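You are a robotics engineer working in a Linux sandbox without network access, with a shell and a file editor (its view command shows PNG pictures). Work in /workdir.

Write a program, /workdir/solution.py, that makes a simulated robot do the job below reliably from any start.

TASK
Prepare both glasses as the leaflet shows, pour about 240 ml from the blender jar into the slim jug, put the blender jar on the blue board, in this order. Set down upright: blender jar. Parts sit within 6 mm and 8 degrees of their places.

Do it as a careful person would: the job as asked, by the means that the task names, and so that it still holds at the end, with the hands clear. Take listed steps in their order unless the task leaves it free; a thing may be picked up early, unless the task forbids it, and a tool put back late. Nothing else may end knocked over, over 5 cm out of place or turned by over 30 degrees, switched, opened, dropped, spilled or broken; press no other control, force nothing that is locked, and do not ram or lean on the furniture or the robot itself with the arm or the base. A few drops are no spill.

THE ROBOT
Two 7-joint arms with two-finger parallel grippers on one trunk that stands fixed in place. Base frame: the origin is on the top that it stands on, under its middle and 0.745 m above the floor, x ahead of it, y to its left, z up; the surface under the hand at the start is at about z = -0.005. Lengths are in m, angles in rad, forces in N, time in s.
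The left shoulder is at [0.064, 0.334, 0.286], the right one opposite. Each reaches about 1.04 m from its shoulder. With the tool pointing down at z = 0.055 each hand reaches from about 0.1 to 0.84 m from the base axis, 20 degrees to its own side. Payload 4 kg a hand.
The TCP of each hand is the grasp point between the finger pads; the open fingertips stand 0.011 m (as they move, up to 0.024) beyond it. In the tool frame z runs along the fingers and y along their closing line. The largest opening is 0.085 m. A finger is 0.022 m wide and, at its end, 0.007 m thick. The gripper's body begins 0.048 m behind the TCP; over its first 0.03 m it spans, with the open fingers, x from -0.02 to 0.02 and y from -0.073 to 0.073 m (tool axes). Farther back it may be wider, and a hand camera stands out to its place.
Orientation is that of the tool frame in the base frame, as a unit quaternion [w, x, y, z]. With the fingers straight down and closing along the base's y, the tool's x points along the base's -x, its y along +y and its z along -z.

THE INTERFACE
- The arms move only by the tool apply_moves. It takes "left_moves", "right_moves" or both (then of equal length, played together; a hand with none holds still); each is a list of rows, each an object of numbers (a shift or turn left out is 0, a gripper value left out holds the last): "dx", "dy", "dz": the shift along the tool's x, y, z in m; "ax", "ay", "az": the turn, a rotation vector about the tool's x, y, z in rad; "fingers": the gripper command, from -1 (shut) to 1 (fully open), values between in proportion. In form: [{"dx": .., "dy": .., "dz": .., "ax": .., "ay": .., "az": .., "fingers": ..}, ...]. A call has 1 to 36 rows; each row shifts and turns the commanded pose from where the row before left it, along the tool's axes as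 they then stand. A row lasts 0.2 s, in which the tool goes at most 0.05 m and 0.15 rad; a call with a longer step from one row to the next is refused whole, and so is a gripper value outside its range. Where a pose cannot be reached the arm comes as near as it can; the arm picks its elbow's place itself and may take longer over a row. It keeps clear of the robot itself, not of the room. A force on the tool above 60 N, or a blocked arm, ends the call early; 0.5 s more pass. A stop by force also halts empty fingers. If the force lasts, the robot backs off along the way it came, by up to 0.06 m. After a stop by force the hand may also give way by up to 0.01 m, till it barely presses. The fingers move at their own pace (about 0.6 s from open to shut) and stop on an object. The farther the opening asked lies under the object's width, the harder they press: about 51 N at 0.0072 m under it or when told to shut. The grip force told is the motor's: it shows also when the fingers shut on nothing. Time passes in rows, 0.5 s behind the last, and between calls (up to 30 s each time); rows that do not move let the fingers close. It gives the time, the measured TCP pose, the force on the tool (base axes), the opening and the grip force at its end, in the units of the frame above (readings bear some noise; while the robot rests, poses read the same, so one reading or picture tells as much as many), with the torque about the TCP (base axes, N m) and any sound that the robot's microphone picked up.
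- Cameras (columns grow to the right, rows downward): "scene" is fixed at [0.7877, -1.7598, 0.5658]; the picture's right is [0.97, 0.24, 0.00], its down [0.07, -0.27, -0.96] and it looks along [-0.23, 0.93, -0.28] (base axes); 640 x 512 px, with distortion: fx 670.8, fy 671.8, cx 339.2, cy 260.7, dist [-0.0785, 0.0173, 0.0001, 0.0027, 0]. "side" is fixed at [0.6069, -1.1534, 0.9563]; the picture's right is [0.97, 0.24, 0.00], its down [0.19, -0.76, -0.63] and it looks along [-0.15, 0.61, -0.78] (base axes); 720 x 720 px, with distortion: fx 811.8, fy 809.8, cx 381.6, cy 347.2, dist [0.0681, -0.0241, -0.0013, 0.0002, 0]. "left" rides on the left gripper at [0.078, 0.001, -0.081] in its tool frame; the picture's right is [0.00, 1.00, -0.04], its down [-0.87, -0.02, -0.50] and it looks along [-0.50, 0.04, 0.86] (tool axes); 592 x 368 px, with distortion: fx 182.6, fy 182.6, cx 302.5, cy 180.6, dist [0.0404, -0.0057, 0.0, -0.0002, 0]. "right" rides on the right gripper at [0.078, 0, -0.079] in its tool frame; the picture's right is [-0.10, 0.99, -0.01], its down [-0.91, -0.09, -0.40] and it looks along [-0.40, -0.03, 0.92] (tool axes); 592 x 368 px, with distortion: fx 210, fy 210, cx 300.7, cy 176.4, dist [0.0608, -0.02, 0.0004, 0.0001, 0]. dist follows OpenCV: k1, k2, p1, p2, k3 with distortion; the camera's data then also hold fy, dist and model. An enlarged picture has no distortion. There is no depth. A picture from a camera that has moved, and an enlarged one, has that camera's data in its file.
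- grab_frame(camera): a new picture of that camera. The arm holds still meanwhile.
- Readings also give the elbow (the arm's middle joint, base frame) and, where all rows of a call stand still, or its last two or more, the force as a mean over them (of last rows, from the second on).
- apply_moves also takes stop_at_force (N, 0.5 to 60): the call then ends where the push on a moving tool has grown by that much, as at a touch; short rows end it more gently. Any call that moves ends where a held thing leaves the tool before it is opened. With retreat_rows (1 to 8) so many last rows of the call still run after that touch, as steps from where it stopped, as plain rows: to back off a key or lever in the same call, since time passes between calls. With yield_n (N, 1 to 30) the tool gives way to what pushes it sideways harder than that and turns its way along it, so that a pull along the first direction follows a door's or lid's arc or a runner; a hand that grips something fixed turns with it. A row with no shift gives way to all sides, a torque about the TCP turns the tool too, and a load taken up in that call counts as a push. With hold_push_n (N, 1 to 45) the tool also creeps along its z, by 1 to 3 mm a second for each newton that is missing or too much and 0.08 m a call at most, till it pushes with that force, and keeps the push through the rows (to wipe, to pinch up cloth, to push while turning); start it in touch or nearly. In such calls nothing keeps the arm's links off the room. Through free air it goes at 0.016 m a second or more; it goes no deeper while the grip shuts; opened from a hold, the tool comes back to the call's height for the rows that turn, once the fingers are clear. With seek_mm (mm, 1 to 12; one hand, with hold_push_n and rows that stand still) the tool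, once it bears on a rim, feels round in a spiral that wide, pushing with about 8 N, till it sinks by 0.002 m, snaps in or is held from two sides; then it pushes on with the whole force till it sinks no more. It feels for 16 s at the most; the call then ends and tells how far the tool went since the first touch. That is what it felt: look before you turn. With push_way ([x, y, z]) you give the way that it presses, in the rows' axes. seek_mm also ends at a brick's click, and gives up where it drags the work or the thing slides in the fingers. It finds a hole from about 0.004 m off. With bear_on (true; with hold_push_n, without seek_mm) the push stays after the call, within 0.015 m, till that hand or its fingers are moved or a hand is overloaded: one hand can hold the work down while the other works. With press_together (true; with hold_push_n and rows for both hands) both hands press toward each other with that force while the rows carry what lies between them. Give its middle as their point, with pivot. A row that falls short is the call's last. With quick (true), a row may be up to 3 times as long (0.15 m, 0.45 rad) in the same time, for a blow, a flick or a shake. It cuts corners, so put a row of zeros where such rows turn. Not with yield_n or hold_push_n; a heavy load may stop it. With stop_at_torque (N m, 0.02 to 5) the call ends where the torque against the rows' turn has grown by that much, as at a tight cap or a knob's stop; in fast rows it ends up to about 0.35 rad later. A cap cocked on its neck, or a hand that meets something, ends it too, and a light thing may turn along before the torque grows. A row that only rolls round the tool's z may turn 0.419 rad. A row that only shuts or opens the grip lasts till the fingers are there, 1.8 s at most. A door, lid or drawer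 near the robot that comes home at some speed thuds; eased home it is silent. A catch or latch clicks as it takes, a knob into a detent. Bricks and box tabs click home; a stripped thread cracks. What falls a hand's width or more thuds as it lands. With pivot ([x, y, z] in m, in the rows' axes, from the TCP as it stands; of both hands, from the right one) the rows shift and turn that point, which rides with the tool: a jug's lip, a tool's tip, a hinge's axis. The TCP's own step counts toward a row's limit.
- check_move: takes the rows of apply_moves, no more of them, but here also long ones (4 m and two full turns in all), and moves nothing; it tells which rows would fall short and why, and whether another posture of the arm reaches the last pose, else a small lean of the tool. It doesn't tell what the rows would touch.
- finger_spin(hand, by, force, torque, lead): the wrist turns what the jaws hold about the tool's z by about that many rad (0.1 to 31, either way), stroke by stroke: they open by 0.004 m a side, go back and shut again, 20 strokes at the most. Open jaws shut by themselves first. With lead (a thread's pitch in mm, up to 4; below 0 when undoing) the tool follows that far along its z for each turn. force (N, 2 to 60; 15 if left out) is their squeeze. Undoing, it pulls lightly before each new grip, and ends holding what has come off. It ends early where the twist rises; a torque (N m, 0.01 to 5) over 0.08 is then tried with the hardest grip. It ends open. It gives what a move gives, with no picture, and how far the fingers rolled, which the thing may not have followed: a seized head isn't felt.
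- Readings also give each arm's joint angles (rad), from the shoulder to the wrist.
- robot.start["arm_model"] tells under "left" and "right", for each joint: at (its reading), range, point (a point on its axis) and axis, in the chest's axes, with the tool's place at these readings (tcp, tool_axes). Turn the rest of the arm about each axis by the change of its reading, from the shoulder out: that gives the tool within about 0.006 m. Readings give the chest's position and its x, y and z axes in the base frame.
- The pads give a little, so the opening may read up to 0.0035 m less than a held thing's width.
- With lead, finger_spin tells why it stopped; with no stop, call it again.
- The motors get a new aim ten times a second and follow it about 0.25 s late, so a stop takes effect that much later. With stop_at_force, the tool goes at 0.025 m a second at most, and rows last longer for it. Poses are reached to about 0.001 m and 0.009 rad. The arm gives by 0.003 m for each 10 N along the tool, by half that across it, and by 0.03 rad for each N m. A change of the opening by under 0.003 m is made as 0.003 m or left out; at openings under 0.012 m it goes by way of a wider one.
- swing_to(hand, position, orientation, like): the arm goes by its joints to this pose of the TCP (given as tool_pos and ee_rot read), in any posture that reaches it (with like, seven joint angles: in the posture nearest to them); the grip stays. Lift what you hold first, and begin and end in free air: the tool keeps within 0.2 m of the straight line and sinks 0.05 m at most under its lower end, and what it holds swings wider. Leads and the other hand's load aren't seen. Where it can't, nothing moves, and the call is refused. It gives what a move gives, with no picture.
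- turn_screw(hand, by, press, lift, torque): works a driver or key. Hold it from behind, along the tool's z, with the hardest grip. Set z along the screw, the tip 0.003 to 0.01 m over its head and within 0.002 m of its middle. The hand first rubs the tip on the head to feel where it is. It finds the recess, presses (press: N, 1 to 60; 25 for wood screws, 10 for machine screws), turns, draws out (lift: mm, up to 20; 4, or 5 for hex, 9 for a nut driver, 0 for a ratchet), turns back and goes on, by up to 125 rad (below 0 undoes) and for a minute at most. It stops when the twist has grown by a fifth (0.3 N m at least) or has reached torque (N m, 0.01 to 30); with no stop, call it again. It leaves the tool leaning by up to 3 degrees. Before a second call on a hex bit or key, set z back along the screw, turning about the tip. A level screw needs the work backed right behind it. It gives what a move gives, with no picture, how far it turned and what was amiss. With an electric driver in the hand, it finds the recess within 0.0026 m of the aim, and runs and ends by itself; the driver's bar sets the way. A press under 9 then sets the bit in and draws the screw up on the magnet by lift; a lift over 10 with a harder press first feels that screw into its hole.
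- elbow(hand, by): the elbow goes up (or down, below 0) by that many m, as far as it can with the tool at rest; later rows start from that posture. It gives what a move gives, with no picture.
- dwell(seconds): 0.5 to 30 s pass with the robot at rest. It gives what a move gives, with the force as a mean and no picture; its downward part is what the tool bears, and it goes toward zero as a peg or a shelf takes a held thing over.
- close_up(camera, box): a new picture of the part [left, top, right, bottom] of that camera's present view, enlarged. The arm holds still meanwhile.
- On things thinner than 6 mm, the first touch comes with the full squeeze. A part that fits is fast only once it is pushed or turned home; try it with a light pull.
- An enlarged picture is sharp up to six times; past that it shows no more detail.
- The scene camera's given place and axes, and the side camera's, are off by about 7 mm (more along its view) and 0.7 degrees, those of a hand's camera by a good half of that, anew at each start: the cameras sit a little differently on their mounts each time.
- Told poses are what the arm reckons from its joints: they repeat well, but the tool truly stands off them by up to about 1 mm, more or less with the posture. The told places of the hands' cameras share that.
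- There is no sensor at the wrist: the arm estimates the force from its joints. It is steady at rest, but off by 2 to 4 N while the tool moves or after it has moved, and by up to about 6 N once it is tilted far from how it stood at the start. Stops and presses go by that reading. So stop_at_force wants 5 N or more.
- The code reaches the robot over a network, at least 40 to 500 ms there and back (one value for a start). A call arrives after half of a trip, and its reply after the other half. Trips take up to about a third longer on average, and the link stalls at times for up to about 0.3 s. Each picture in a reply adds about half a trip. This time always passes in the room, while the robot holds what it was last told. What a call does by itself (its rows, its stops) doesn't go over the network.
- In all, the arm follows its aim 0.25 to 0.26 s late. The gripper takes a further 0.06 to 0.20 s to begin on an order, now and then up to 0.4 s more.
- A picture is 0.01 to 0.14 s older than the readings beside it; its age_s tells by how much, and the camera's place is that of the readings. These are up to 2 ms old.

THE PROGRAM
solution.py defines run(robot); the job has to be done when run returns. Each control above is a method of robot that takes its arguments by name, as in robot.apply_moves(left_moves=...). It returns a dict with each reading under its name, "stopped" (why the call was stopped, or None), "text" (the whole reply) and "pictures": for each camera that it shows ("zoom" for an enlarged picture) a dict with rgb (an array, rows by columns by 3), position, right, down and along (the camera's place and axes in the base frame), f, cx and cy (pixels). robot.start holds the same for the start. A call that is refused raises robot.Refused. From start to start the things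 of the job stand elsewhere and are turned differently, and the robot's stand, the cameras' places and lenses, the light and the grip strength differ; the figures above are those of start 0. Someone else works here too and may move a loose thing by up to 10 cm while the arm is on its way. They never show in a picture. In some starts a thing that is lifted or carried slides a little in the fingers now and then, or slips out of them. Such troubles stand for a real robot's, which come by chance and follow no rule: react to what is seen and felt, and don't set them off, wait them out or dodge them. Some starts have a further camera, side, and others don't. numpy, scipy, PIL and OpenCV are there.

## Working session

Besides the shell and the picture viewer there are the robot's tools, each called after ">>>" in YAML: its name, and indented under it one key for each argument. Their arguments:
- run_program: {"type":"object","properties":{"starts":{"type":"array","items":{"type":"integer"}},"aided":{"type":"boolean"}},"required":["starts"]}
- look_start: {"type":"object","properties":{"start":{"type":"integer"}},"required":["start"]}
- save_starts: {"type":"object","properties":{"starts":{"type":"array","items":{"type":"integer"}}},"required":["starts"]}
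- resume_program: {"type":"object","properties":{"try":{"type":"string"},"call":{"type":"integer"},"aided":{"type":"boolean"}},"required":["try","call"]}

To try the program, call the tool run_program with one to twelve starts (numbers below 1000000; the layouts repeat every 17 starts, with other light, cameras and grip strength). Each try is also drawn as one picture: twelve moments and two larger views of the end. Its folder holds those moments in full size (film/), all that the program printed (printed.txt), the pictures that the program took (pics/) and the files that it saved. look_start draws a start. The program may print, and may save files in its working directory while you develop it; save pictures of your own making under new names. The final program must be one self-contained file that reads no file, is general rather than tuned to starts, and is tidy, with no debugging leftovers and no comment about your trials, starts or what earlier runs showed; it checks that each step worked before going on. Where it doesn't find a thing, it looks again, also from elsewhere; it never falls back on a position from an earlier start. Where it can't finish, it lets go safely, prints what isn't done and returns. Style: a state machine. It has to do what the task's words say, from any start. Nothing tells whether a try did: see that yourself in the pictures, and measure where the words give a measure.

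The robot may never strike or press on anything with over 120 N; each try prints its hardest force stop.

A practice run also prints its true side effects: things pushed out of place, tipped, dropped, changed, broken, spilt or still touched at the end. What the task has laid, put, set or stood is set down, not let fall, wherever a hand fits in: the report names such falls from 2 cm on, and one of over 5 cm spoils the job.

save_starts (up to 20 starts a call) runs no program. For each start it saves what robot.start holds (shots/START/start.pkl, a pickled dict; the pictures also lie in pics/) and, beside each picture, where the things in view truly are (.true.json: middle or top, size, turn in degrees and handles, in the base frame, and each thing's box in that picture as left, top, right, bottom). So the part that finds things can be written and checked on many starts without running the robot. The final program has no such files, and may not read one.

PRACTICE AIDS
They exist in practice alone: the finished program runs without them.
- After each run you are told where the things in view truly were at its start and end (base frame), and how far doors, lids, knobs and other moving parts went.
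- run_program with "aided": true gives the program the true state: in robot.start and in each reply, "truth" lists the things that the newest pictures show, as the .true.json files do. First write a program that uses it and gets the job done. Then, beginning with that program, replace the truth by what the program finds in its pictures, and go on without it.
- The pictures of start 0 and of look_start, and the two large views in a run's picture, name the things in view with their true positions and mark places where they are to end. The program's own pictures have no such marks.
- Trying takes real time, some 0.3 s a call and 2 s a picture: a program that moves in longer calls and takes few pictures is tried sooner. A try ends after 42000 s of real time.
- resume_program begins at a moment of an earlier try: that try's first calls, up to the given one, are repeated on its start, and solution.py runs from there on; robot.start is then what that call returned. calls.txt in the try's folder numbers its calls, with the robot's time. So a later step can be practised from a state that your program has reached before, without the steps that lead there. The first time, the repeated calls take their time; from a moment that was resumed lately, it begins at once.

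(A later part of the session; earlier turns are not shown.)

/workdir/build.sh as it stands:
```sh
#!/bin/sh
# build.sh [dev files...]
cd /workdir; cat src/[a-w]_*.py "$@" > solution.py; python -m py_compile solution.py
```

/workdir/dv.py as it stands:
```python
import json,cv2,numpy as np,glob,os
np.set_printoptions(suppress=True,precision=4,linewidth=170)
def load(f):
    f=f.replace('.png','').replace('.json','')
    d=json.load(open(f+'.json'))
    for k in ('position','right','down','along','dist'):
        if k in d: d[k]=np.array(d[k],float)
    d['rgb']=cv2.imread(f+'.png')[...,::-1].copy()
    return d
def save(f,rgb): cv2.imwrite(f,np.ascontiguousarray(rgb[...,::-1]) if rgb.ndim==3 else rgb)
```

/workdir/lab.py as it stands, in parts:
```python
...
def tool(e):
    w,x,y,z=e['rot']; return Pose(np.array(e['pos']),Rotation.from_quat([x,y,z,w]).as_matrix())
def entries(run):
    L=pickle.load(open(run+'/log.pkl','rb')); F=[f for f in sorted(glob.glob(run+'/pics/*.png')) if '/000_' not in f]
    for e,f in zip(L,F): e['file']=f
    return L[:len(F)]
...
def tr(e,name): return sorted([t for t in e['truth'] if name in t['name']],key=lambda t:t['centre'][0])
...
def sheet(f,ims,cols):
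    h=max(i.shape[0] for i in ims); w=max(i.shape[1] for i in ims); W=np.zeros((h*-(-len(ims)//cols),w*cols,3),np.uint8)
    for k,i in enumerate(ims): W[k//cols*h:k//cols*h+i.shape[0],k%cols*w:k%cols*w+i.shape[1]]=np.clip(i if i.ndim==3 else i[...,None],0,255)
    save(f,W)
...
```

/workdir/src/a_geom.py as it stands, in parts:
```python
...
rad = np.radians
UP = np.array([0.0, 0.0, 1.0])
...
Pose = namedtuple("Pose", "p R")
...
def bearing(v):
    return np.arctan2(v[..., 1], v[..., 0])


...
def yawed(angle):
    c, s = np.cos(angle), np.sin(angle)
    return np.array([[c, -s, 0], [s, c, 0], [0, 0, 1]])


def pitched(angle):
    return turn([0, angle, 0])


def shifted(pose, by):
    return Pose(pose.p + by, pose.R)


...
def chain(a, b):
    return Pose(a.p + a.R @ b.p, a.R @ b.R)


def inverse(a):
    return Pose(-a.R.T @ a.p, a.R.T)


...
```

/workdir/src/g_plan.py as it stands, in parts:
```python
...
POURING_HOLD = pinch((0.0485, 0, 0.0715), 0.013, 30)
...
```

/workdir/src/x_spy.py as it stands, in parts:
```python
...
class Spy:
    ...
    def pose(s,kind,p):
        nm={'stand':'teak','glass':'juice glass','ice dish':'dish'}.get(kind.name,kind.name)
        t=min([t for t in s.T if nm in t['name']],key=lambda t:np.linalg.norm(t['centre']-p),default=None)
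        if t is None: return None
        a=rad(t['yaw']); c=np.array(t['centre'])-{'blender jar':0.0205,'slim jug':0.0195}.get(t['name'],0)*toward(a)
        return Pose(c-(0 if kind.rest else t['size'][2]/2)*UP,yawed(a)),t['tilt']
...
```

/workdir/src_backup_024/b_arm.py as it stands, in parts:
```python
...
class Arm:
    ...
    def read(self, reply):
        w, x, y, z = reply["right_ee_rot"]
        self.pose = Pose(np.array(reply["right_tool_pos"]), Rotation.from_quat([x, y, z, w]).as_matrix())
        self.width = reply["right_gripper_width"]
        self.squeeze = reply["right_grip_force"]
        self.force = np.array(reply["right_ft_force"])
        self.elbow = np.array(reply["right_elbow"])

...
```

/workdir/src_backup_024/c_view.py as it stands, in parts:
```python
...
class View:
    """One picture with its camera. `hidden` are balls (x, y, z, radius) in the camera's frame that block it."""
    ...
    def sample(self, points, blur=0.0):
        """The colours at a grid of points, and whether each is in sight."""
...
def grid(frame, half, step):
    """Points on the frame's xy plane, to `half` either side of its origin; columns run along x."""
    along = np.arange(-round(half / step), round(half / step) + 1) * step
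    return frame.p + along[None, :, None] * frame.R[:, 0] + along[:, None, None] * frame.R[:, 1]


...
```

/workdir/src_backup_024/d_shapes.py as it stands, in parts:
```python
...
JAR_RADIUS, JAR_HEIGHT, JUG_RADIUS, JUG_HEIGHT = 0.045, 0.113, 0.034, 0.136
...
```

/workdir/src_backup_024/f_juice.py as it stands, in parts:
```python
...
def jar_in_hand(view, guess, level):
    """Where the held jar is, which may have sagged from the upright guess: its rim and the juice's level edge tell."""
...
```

View /workdir/runs/024_start6/film.png

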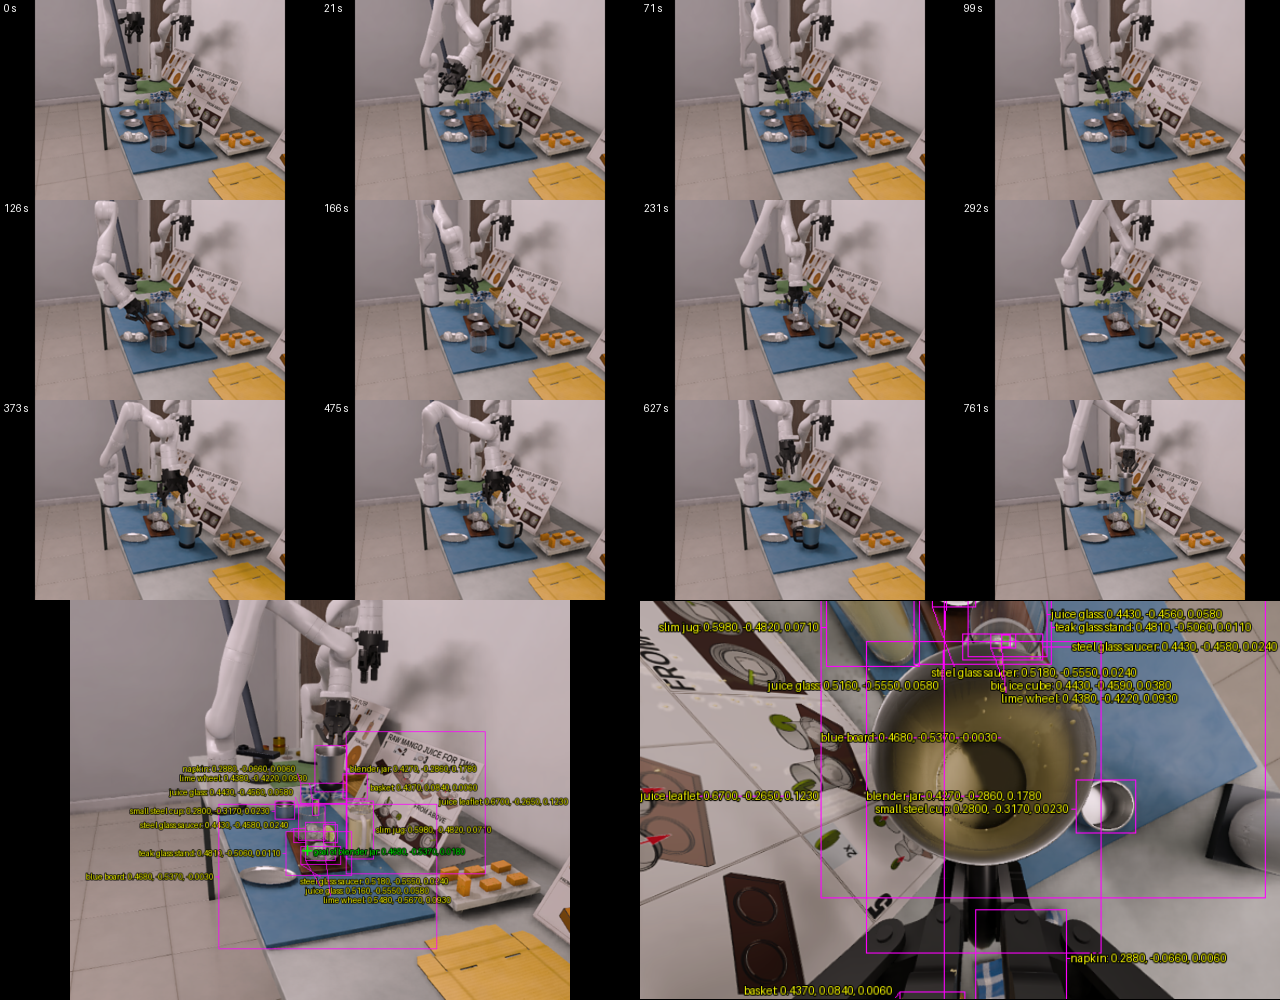

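```bash
cd /workdir && sed -n '170,178p;279,295p' runs/024_start6/calls.txt | cut -c1-330; ls runs/024_start6/pics | tail -50 | tr '\n' ' '; cat lab.py
```

```text
170 407.2 s close_up
171 413.7 s apply_moves
172 413.8 s close_up
173 420.9 s apply_moves
174 422.3 s apply_moves
175 423.0 s apply_moves
176 423.8 s apply_moves
177 425.4 s apply_moves
178 426.2 s apply_moves
279 731.0 s apply_moves
280 731.1 s grab_frame
281 735.6 s apply_moves
282 742.4 s apply_moves
283 745.8 s apply_moves
284 750.1 s apply_moves
285 755.0 s apply_moves
286 756.5 s apply_moves
287 757.6 s apply_moves
288 760.1 s apply_moves
289 761.4 s swing_to
242_zoom.json 242_zoom.png 247_zoom.json 247_zoom.png 249_zoom.json 249_zoom.png 251_zoom.json 251_zoom.png 253_zoom.json 253_zoom.png 264_zoom.json 264_zoom.png 266_zoom.json 266_zoom.png 268_zoom.json 268_zoom.png 275_right.json 275_right.png 286_right.json 286_right.png 288_right.json 288_right.png 290_right.json 290_right.png 292_right.json 292_right.png 294_right.json 294_right.png 296_right.json 296_right.png 298_right.json 298_right.png 300_right.json 300_right.png 305_zoom.json 305_zoom.png 307_zoom.json 307_zoom.png 309_zoom.json 309_zoom.png 311_zoom.json 311_zoom.png 313_zoom.json 313_zoom.png 315_zoom.json 315_zoom.png 318_zoom.json 318_zoom.png 324_right.json 324_right.png import glob,pickle,time,sys
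for f in sorted(glob.glob('/workdir/src/[a-w]_*.py')): exec(compile(open(f).read(),f,'exec'))
from dv import load,save
def tool(e):
    w,x,y,z=e['rot']; return Pose(np.array(e['pos']),Rotation.from_quat([x,y,z,w]).as_matrix())
def entries(run):
    L=pickle.load(open(run+'/log.pkl','rb')); F=[f for f in sorted(glob.glob(run+'/pics/*.png')) if '/000_' not in f]
    for e,f in zip(L,F): e['file']=f
    return L[:len(F)]
def mkview(e,mount=STILL):
    d=load(e['file']); cam=chain(inverse(Pose(d['position'],np.c_[d['right'],d['down'],d['along']])),tool(e))
    b=hand_balls(e['width']); b=b[b[:,2]>-0.085]
    return View(d,mount,np.c_[b[:,:3]@cam.R.T+cam.p,b[:,3]+0.004])
def tr(e,name): return sorted([t for t in e['truth'] if name in t['name']],key=lambda t:t['centre'][0])
def board(L):
    b=tr(L[0],'blue board')[0]; return Pose(at_height(b['centre'],b['foot_top_z'][1]),yawed(rad(b['yaw'])))
RUNS=sorted(glob.glob('runs/012_*')+glob.glob('runs/018_*'))
def mounted(run):
    import os
    f='tmp/'+run.split('/')[1]+'.mount'; L=entries(run)
    if not os.path.exists(f): pickle.dump(tuple(camera_mount([mkview(e) for e in L if e['tag']=='survey'][:6],board(L))),open(f,'wb'))
    return L,Pose(*pickle.load(open(f,'rb')))
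def sheet(f,ims,cols):
    h=max(i.shape[0] for i in ims); w=max(i.shape[1] for i in ims); W=np.zeros((h*-(-len(ims)//cols),w*cols,3),np.uint8)
    for k,i in enumerate(ims): W[k//cols*h:k//cols*h+i.shape[0],k%cols*w:k%cols*w+i.shape[1]]=np.clip(i if i.ndim==3 else i[...,None],0,255)
    save(f,W)
def tpose(t,z0=None):
    a=rad(t['yaw']); c=np.array(t['centre'])-{'blender jar':0.0205,'slim jug':0.0195}.get(t['name'],0)*toward(a)
    return Pose(c if z0 is None else at_height(c,z0),yawed(a))
def target(e,v,name):
    T=tr(e,name); h,w=v.rgb.shape[:2]
    return min(T,key=lambda t:np.linalg.norm(v.project(np.array(t['centre']))-[w/2,h/2]))

KN={k.name:k for k in (STAND,SAUCER,GLASS,DISH,ICE,LIME,JAR,JUG)}
TN={'stand':'teak','glass':'juice glass','ice dish':'dish'}
def true_pose(e,kind,p):
    t=min(tr(e,TN.get(kind.name,kind.name)),key=lambda t:np.linalg.norm(t['centre']-p)); q=tpose(t)
    return shifted(q,-(0 if kind.rest else t['size'][2]/2)*UP)
```

```bash
cd /workdir && awk '/^GAUGE/{f=1} f' runs/024_start15/printed.txt | cut -c1-170 | head -70; grep -c ROCK runs/024_*/printed.txt
```

```text
GAUGE 196 t515 
   198 fit blender jar 1.51 [-0.4 -0.1] 8 true[-0.4 -1.2  1.5] y-0 t0
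   200 fit blender jar 1.29 [0.1 0. ] -2 true[-0.5 -1.3  1.5] y2 t0
   202 fit blender jar 1.43 [ 0.4 -0.5] 2 true[-0.8 -0.6  1.5] y-3 t0
   202 level [0.09  1.562] 290 ml
TAKE_JAR 202 t531 
   204 fit slim jug 0.98 [ 1.2 -0.1] 14 true[-0.7  1.7  1. ] y-1 t0
   206 fit blender jar 1.56 [ 0.1 -0.1] -0 true[-0.5 -1.2  1.5] y0 t0
   208 fit blender jar 0.30 [-0.1 -1.8] 1 true[-0.5  0.6  1.5] y-1 t0
   210 fit blender jar 1.48 [ 0.1 -0.2] 0 true[-0.6 -0.9  1.5] y-0 t0
   213 grasp b-30 s0 f1 w 0.0128 50.8 F [ 0.1 -4.7  0.7] true[-1.8 -0.8 -0. ] y0 t0 j3 -0.2
TURN_JAR 213 t568 
TAKE_JAR 217 t583 
   219 fit slim jug 0.90 [-0.8  1.6] -2 true[0.2 0.1 1. ] y0 t0
   223 fit blender jar 1.55 [-0.9 -0. ] -1 true[1.2 0.6 1.5] y1 t0
   223 side -41 skew -20 upright strain 0.13
   225 fit blender jar 1.53 [-0.2  0.7] -1 true[ 1.4 -0.1  1.5] y1 t0
   227 grasp b30 s0 f0 w 0.0124 50.4 F [-0.7 -2.3 -1.4] true[ 1.3 -0.1  0.6] y-0 t0 j3 -0.4
AIM_JAR 227 t611 
   229 carry b30 s0 f0 w 0.0124 50.4 F [ 2.1 -2.3 -7.1] true[1.3 0.4 0.8] y0 t0 j3 -0.4
   230 inhand 1.24 sag -0.6 [-0.4  0.7 -0.4] [(0, array([ 1.8, -0.2,  0.7]))]
   230 mouth 0.68 [-0.7  2.6 -0. ]
POUR 230 t617 
   230 tilts [290. 240.] [23.5 31.  38.  40.4 42.7 44.9 47.1 49.1 51.  52.9 54.7 56.3 57.9 59.5 61.  62.5 64.  65.6 67.2 68.9 70.7 72.5 74.4 75.2 75.2 67.2 59.2 55.2]
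   233 pour b29 s-0 f0 w 0.0124 50.1 F [ 0.8 -2.6 -4. ] true[ 0.9 -0.4  1.1] y-0 t1 j3 -0.4
PARK 233 t634 
   235 carry b29 s-0 f0 w 0.0124 50.6 F [-0.1 -3.  -4.4] true[1.5 0.1 0.3] y0 t1 j3 -0.4
   236 lower b29 s-0 f0 w 0.0124 50.6 F [ 1.3 -4.5  1.6] true[2.5 0.2 0.8] y0 t0 j3 -0.4
GAUGE 238 t652 
   240 fit blender jar 1.14 [ 1.3 -0.3] 0 true[1.5 1.7 1.5] y-0 t0
   242 fit blender jar 1.30 [0.5 0.3] 2 true[1.1 1.4 1.5] y-2 t0
   244 fit blender jar 1.20 [0.2 0.5] -3 true[1.3 1.3 1.5] y3 t0
   244 level [0.0349 1.7689] 49 ml
   246 fit slim jug 0.70 [ 1.2 -1.6] 2 true[-1.   1.7  1. ] y-1 t0
   248 fit slim jug 0.71 [0.4 0.2] -1 true[-1.4  1.5  1. ] y-1 t0
   252 fit slim jug 0.97 [0.7 0.4] 0 true[-1.7  1.3  1. ] y-1 t0
   252 level [0.0965 2.0191] 244 ml
WITHDRAW 252 t688 
Done; the jug holds about 244 ml.
END saucer true[1.2 1.1 0. ] y-0 t0 true[0.2 0.3 0. ] y0 t0
END glass true[-2.3  3.2 -0.5] y0 t0 true[ 0.2  0.3 -0.5] y-0 t0
END ice cube true[-0.2  2.5 -0. ] y-2 t0 true[-0.5 -0.4 -0. ] y0 t0
END lime wheel true[ 3.5 -3.3 -0.5] y-1 t0 true[ 0.5 -0.3 -0.5] y-1 t0
FIN 253 694.8 63.901833711
                                                                                                                                                                          
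runs/024_start15/printed.txt:1
runs/024_start6/printed.txt:0
```

```bash
cd /workdir && cat > t24.py <<'EOF'
exec(open('lab.py').read())
L=entries('runs/024_start6'); L2=entries('runs/024_start15')
E=[e for e in L if e['n'] in (234,280,170,213)]+[e for e in L2 if e['n'] in(230,208)]
sheet('tmp/a.png',[cv2.resize(load(e['file'])['rgb'],(740,460)) for e in E],2)
for e in E: print(e['n'],e['file'],e['joints'],e['pos'])
EOF
python t24.py
```

```text
170 runs/024_start6/pics/204_zoom.png [-0.761, 1.176, -0.276, 0.653, -0.454, 1.386, 1.726] [0.7069, -0.6017, 0.1407]
213 runs/024_start6/pics/251_zoom.png [-0.553, 1.072, -0.096, 0.665, -0.26, 1.342, 1.424] [0.7167, -0.5905, 0.1465]
234 runs/024_start6/pics/275_right.png [0.298, 0.302, -0.061, 2.131, 0.874, 0.637, -1.778] [0.4842, -0.3195, 0.181]
280 runs/024_start6/pics/324_right.png [0.147, 0.318, -0.246, 2.126, 0.942, 0.682, -1.85] [0.485, -0.3198, 0.1798]
208 runs/024_start15/pics/247_zoom.png [-0.651, 1.143, -0.197, 0.611, -0.339, 1.264, 1.375] [0.747, -0.6177, 0.1412]
230 runs/024_start15/pics/271_right.png [-0.965, 0.997, -0.421, 0.862, -0.178, 1.288, 1.546] [0.6167, -0.6937, 0.1784]
```

View /workdir/tmp/a.png

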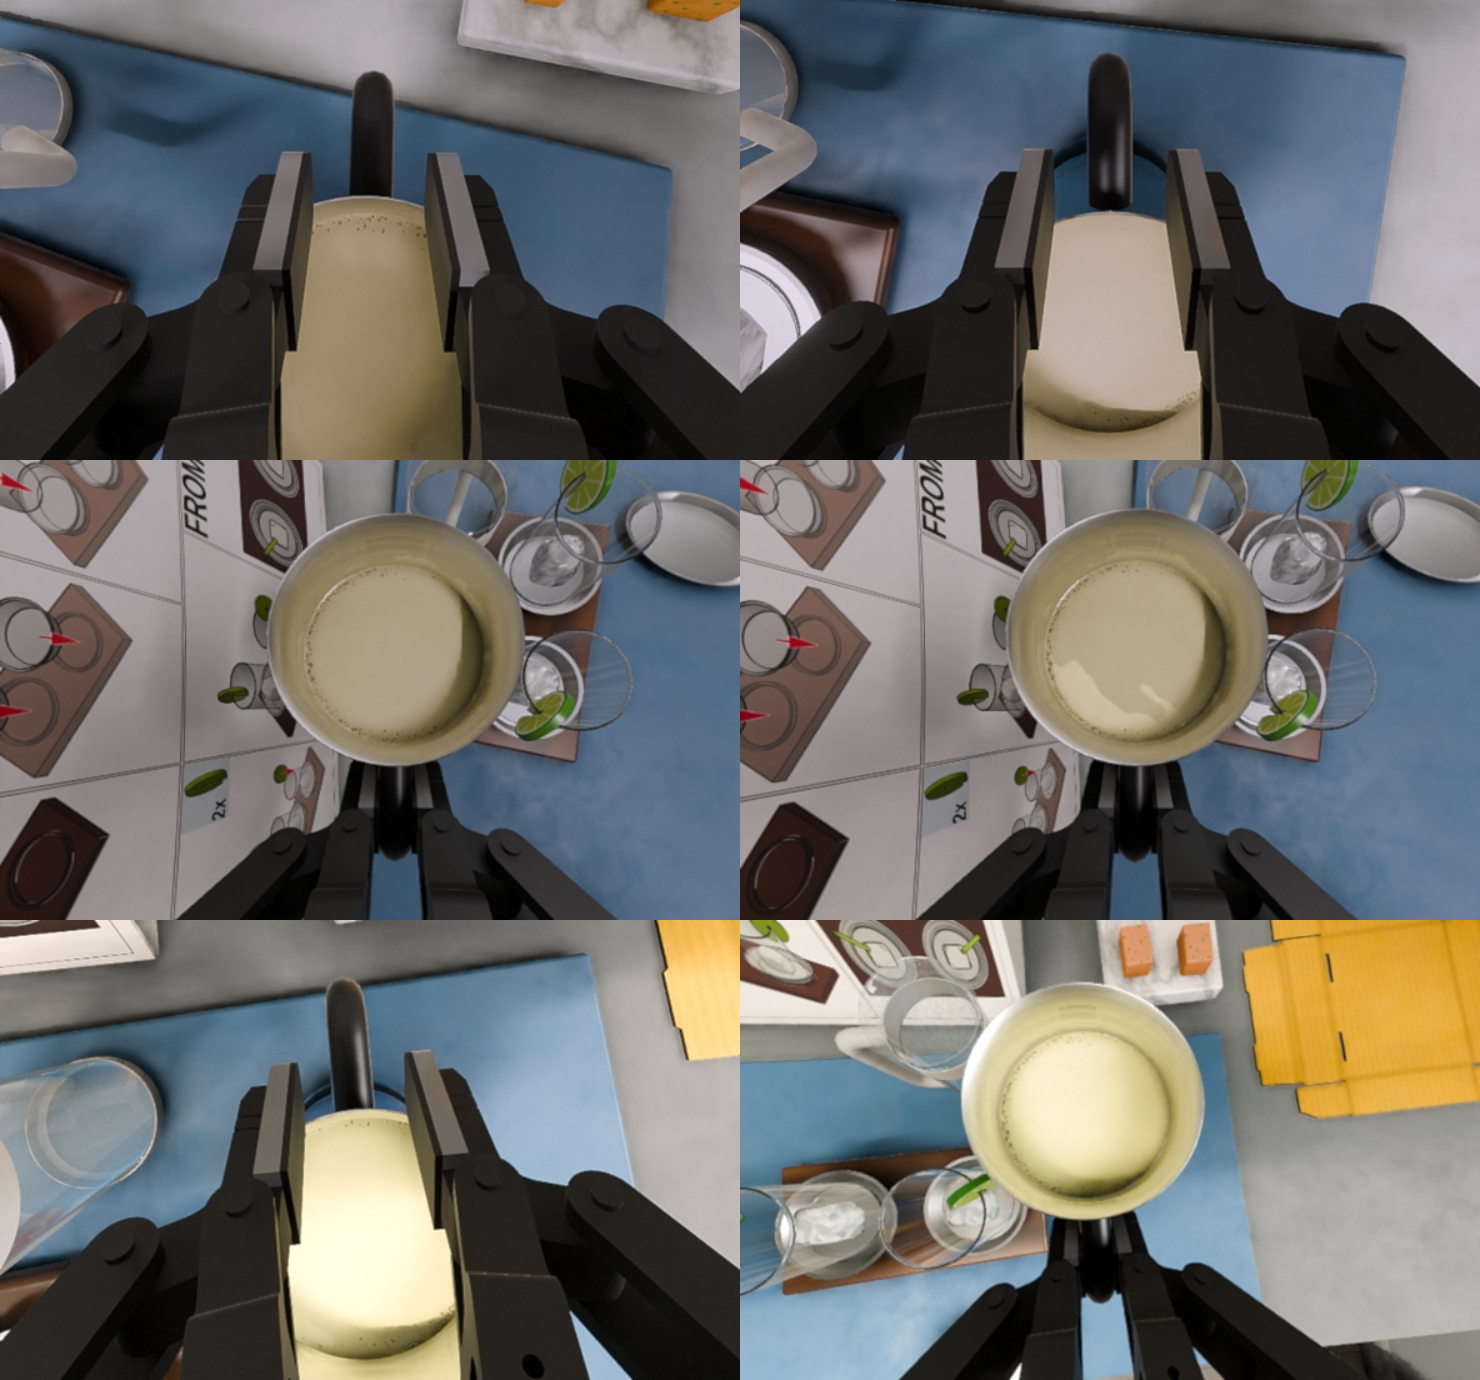

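```bash
cd /workdir && python - <<'EOF'
import glob,pickle,numpy as np
for f in sorted(glob.glob('shots/*/start.pkl'))[:37:3]:
    s=pickle.load(open(f,'rb')); print(f.split('/')[1],s['left_tool_pos'],s['left_ee_rot'],s['right_tool_pos'])
EOF
cat > src/y_short.py <<'EOF'

def run(robot):
    np.set_printoptions(suppress=True,precision=4)
    def mv(n,**k):
        r=robot.apply_moves(right_moves=[k]*n); print(n,k,r['right_tool_pos'],r['stopped'],'|',[l for l in r['text'].split('\n') if not l.startswith(('left_','right_','chest','time'))])
    mv(4,dx=-0.04)
    print(robot.check_move(right_moves=[dict(dy=0.04)]*9)['text'][:500])
    mv(9,dy=0.04)
    mv(1,dy=0.0)
    mv(1,dy=-0.02)
    mv(8,dy=-0.0425)
    mv(16,dx=-0.04)
    mv(16,dx=0.04)
    r=robot.apply_moves(left_moves=[dict(dy=0.04,dz=-0.01)]*7); print(r['left_tool_pos'],r['left_elbow'],r['stopped'])
    robot.grab_frame(camera='left')
EOF
./build.sh src/y_short.py
```

```text
0 [0.4565, -0.0574, 0.3931] [0.0, 0.0, 1.0, 0.0] [0.297, -0.455, 0.491]
1027 [0.4573, -0.0471, 0.3927] [0.0, 0.002, 1.0, 0.0] [0.3308, -0.43, 0.437]
13 [0.3751, -0.0281, 0.4442] [0.001, 0.0, 1.0, -0.001] [0.1701, -0.6623, 0.3931]
16 [0.4569, -0.0522, 0.4204] [0.0, 0.0, 1.0, 0.0] [0.3283, -0.4329, 0.4655]
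19 [0.3702, -0.0669, 0.3914] [0.0, -0.001, 1.0, -0.001] [0.2967, -0.4549, 0.4428]
2028 [0.4589, -0.03, 0.3925] [0.001, -0.001, 1.0, 0.0] [0.313, -0.4443, 0.4128]
23 [0.3692, -0.072, 0.3891] [0.0, 0.0, 1.0, 0.0] [0.3812, -0.4359, 0.4447]
26 [0.4552, -0.0648, 0.391] [0.0, 0.0, 1.0, 0.0] [0.2789, -0.3658, 0.4771]
4 [0.4567, -0.0529, 0.3902] [0.0, 0.0, 1.0, 0.0] [0.392, -0.4986, 0.3898]
500031 [0.4564, -0.0526, 0.3959] [-0.001, -0.002, 1.0, 0.001] [0.3006, -0.4528, 0.4704]
7 [0.4543, -0.0734, 0.3926] [0.0, -0.001, 1.0, 0.0] [0.316, -0.4425, 0.4637]
81234 [0.4553, -0.0641, 0.3936] [0.0, -0.001, 1.0, 0.0] [0.2469, -0.2834, 0.4923]
936 [0.4593, -0.0179, 0.388] [0.0, 0.0, 1.0, 0.0] [0.3211, -0.4385, 0.4416]
```

>>> run_program:
  starts: [6]
  aided: true

```text
start 6: the program ran to its end; ended at 21 s after 10 calls; force stops 0; side effects: none; picture: runs/025_start6/film.png
truly, at the start (base frame, m): teak glass stand middle [0.481, -0.506, 0.011], turned -52.0 degrees; steel glass saucer middle [0.359, -0.56, 0.012], turned 96.0 degrees; juice glass middle [0.386, -0.352, 0.042], turned -92.0 degrees; big ice cube middle [0.415, -0.699, 0.022], turned -8.0 degrees; lime wheel middle [0.259, -0.337, 0.039], turned -137.0 degrees; steel glass saucer middle [0.259, -0.455, 0.012], turned 96.0 degrees; juice glass middle [0.587, -0.722, 0.042], turned -46.0 degrees; big ice cube middle [0.467, -0.681, 0.022], turned 71.0 degrees; lime wheel middle [0.302, -0.296, 0.039], turned -137.0 degrees; blender jar middle [0.699, -0.612, 0.059], turned 56.0 degrees; slim jug middle [0.598, -0.482, 0.071], turned -59.0 degrees; blue board middle [0.468, -0.537, -0.003], turned -47.0 degrees; small steel cup middle [0.28, -0.316, 0.023], turned -47.0 degrees;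 napkin middle [0.288, -0.066, 0.006], its own corners [[0.306, -0.117, -0.009], [0.213, -0.078, 0.014], [0.232, -0.078, 0.005], [0.381, -0.065, -0.009]], 29% lying open; basket middle [0.437, 0.084, 0.006], turned 135.0 degrees
truly, at the end (base frame, m): teak glass stand middle [0.481, -0.506, 0.011], turned -52.0 degrees; steel glass saucer middle [0.359, -0.56, 0.012], turned 96.0 degrees; juice glass middle [0.386, -0.352, 0.042], turned -92.0 degrees; big ice cube middle [0.415, -0.699, 0.022], turned -8.0 degrees; lime wheel middle [0.259, -0.337, 0.039], turned -137.0 degrees; steel glass saucer middle [0.259, -0.455, 0.012], turned 96.0 degrees; juice glass middle [0.587, -0.722, 0.042], turned -46.0 degrees; big ice cube middle [0.467, -0.681, 0.022], turned 71.0 degrees; lime wheel middle [0.302, -0.296, 0.039], turned -137.0 degrees; blender jar middle [0.699, -0.612, 0.059], turned 56.0 degrees; slim jug middle [0.598, -0.482, 0.071], turned -59.0 degrees; blue board middle [0.468, -0.537, -0.003], turned -47.0 degrees
4 {'dx': -0.04} [0.4701, -0.4466, 0.436] None | ["right joints allow a turn about the tool's z of: [0.175, -6.283]"]
right hand would fall short: row 8, 9 (row 8: the arm would meet the other arm; short by 0.04 m and 0.0 rad; no clear posture reaches the last pose from here; it does with the tool turned by [0.524, 0.0, 0.0] rad about the base axes)
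9 {'dy': 0.04} [0.4729, -0.1942, 0.4408] None | ['right hand out of reach, approached as far as the arm can: row 8 (row 8: the arm would meet the other arm; short by 0.04 m and 0.0 rad)', "right joints allow a turn about the tool's z of: [0.175, -6.283]"]
1 {'dy': 0.0} [0.473, -0.194, 0.4407] None | ["right joints allow a turn about the tool's z of: [0.175, -6.283]"]
1 {'dy': -0.02} [0.4729, -0.1981, 0.439] None | ["right joints allow a turn about the tool's z of: [0.175, -6.283]"]
8 {'dy': -0.0425} [0.4715, -0.5243, 0.4355] None | ["right joints allow a turn about the tool's z of: [0.873, -5.76]"]
16 {'dx': -0.04} [0.5895, -0.5246, 0.4339] None | ['right hand out of reach, approached as far as the arm can: row 4 (row 4: joint 6 at its end (1 is at the shoulder); short by 0.042 m and 0.0 rad)', "right joints allow a turn about the tool's z of: [0.349, -5.934]"]
16 {'dx': 0.04} [-0.0496, -0.5257, 0.4285] None | ["right joints allow a turn about the tool's z of: [1.745, -5.236]"]
[0.4551, 0.2121, 0.4842] [0.177, 0.315, 0.69] None
```

View /workdir/runs/025_start6/film.png

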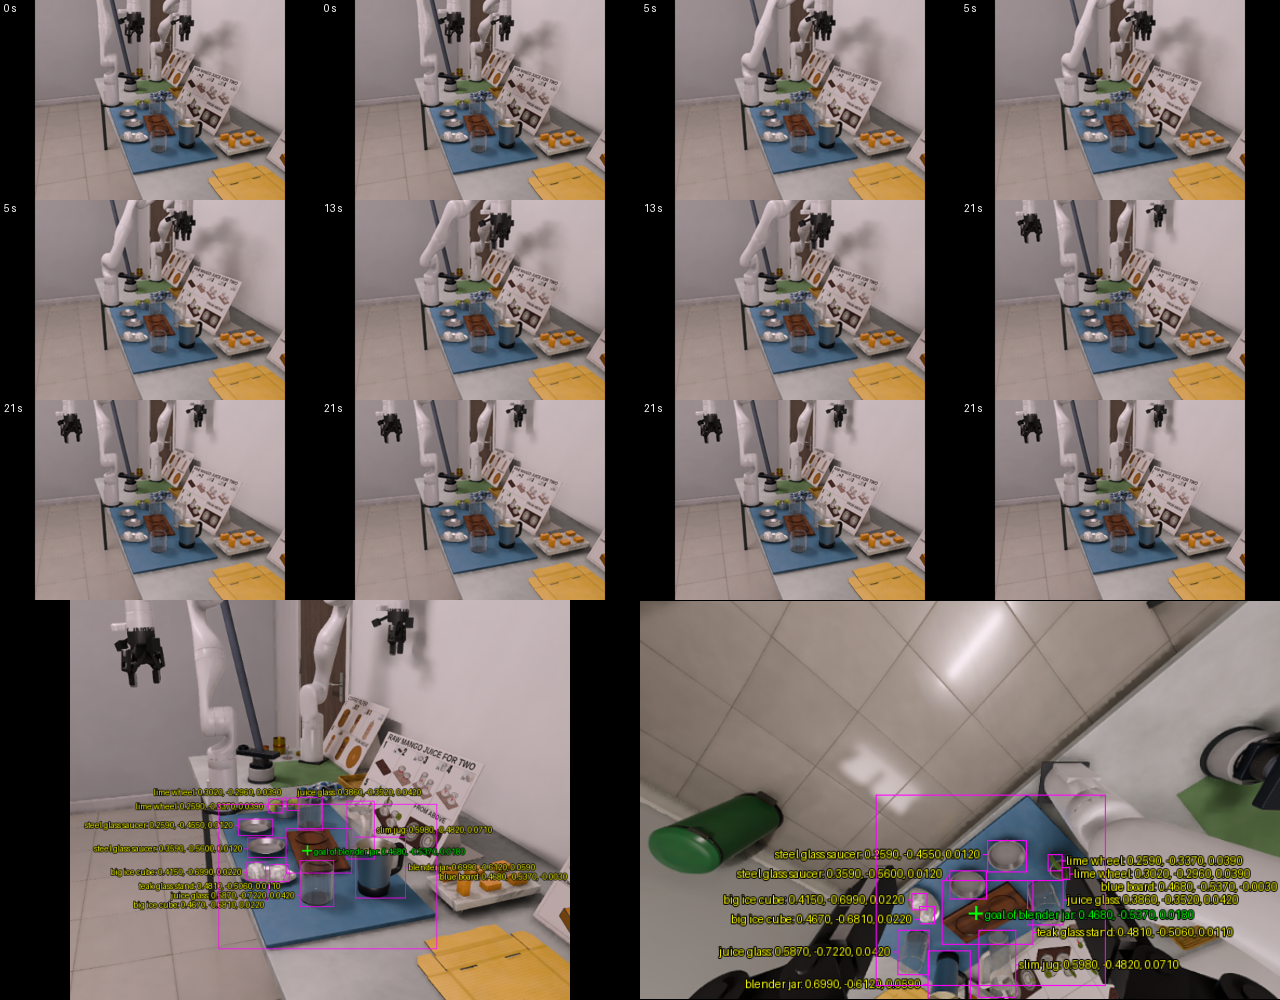

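```bash
cd /workdir && python - <<'EOF'
exec(open('lab.py').read())
F=sorted(glob.glob('shots/*/pics/000_left.png'))
sheet('tmp/a.png',[cv2.resize(load(f)['rgb'],(444,276)) for f in F[::3][:11]+glob.glob('runs/025_start6/pics/0*_left.png')[:0]+[sorted(glob.glob('runs/025_start6/pics/*_left.png'))[-1]]],3)
EOF
```

```text
(no output)
```

View /workdir/tmp/a.png

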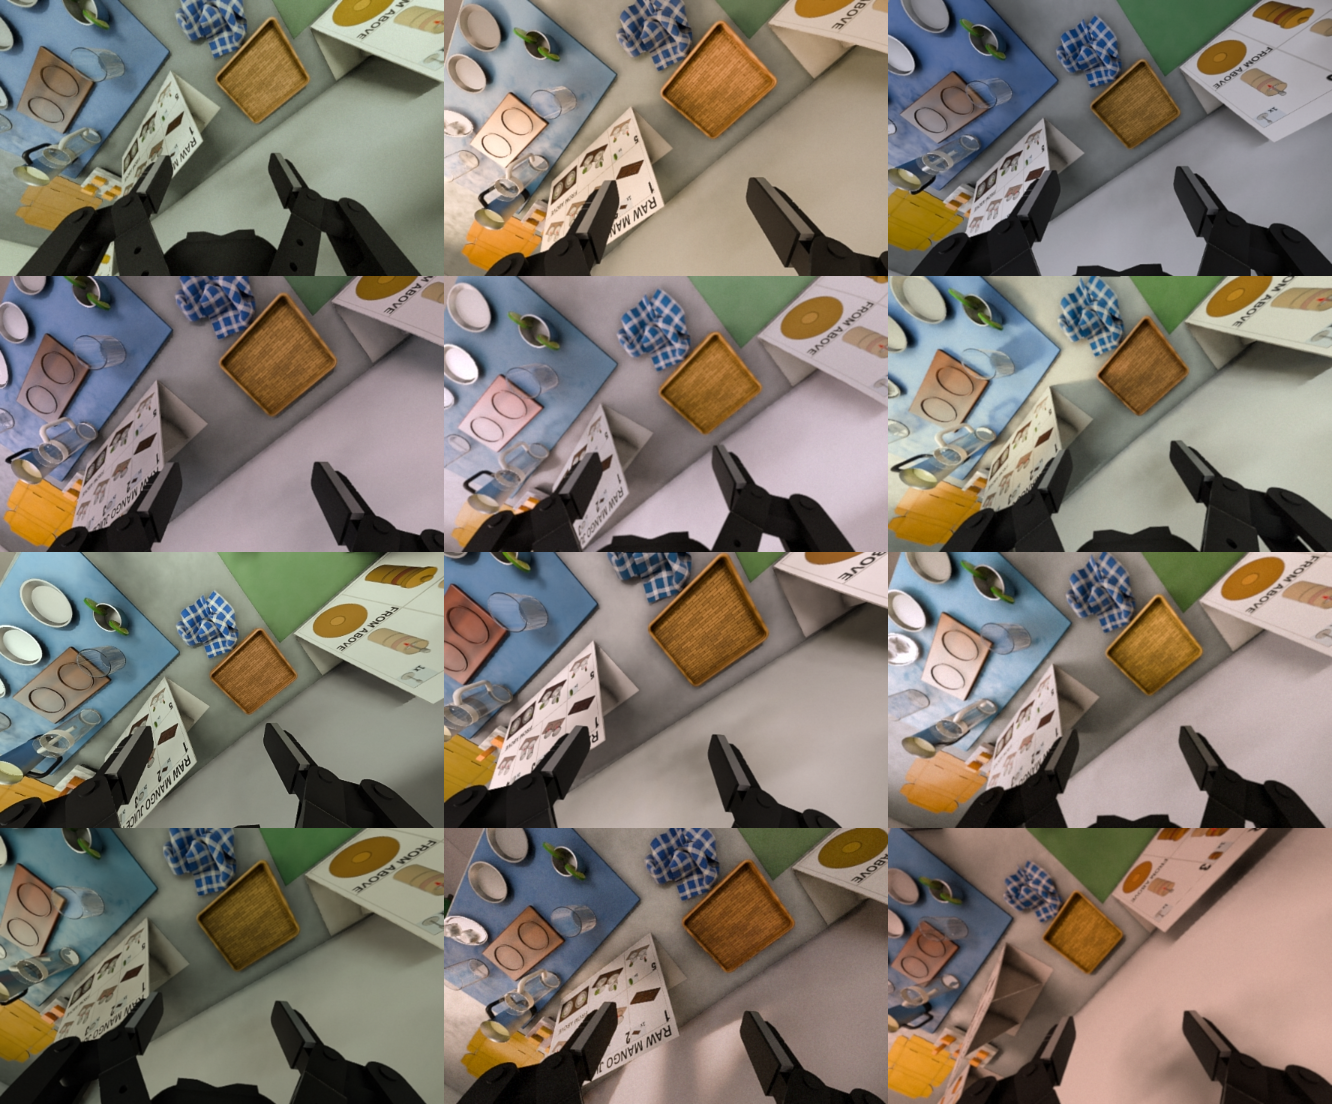

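```bash
cd /workdir
cat > t25.py <<'EOF'
exec(open('lab.py').read())
import os
def cases():
    out=[]
    for run in sorted(glob.glob('runs/02[1-9]_*')+glob.glob('runs/0[3-9]*')):
        if not os.path.exists(run+'/log.pkl'): continue
        L=entries(run)
        for e in L:
            if e.get('hold') and 0.011<e['width']<0.014 and tr(e,'blender') and 'right' in e['file']:
                T=tool(e); g=chain(T,inverse(POURING_HOLD))
                if g.R[2,2]>0.995: out.append((run,e,View(load(e['file']),Pose(*e['mount'])),Pose(g.p,yawed(bearing(g.R[:,0]))),tr(e,'blender')[0]))
    return out
if __name__=='__main__':
    ims=[]
    for run,e,v,g,t in cases():
        R=g.R@pitched(-rad(t['tilt'])); P=Pose(np.array(t['centre'])-R@[0.0205,0,0.057],R)
        r=jar_in_hand(v,g,0.09)
        print(run,e['n'],t['tilt'],((P.p+JAR_HEIGHT*(R[:,2]-UP)-g.p)@g.R*1000).round(1),'| %.2f %.1f'%(r.score,np.degrees(np.arcsin(r.pose.R[2,0]))),((r.pose.p+JAR_HEIGHT*(r.pose.R[:,2]-UP)-g.p)@g.R*1000).round(1),((v.pose.p-g.p)@g.R).round(3))
        m=shifted(g,JAR_HEIGHT*UP+0.025*g.R[:,0])
        ims.append(v.sample(grid(m,0.08,0.0004))[0])
    sheet('tmp/a.png',ims,4)
EOF
python t25.py
```

```text
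runs/021_start13 60 3 [-0.8  0.2 -2.9] | 1.66 2.6 [-0.8  0.6 -3.8] [ 0.03  -0.001  0.208]
runs/021_start22 92 7 [-2.3 -0.2 -8.1] | 1.60 6.9 [-2.7  0.4 -9.2] [0.032 0.003 0.196]
runs/022_start22 52 6 [-1.9  0.5 -8.6] | 1.52 5.3 [-1.8  0.9 -9.3] [0.032 0.003 0.196]
runs/022_start22 57 1 [ 8.  -0.1 -8. ] | 0.79 12.4 [  8.7   0.5 -12.2] [0.05  0.002 0.193]
runs/023_start22 56 6 [-2.   0.3 -8.7] | 1.51 5.4 [-2.1  0.4 -9.5] [0.032 0.002 0.196]
runs/024_start15 230 0 [1.3 0.4 0.3] | 1.25 0.7 [-0.2  0.6  0.2] [ 0.028 -0.001  0.204]
runs/024_start6 234 0 [-0.3 -0.8 -1.3] | 0.73 16.8 [ -8.6   0.8 -20.7] [ 0.027 -0.001  0.203]
runs/024_start6 280 0 [-0.5  0.4  0.1] | 0.93 -6.9 [ 0.1  3.1 -5.6] [0.027 0.    0.203]
```

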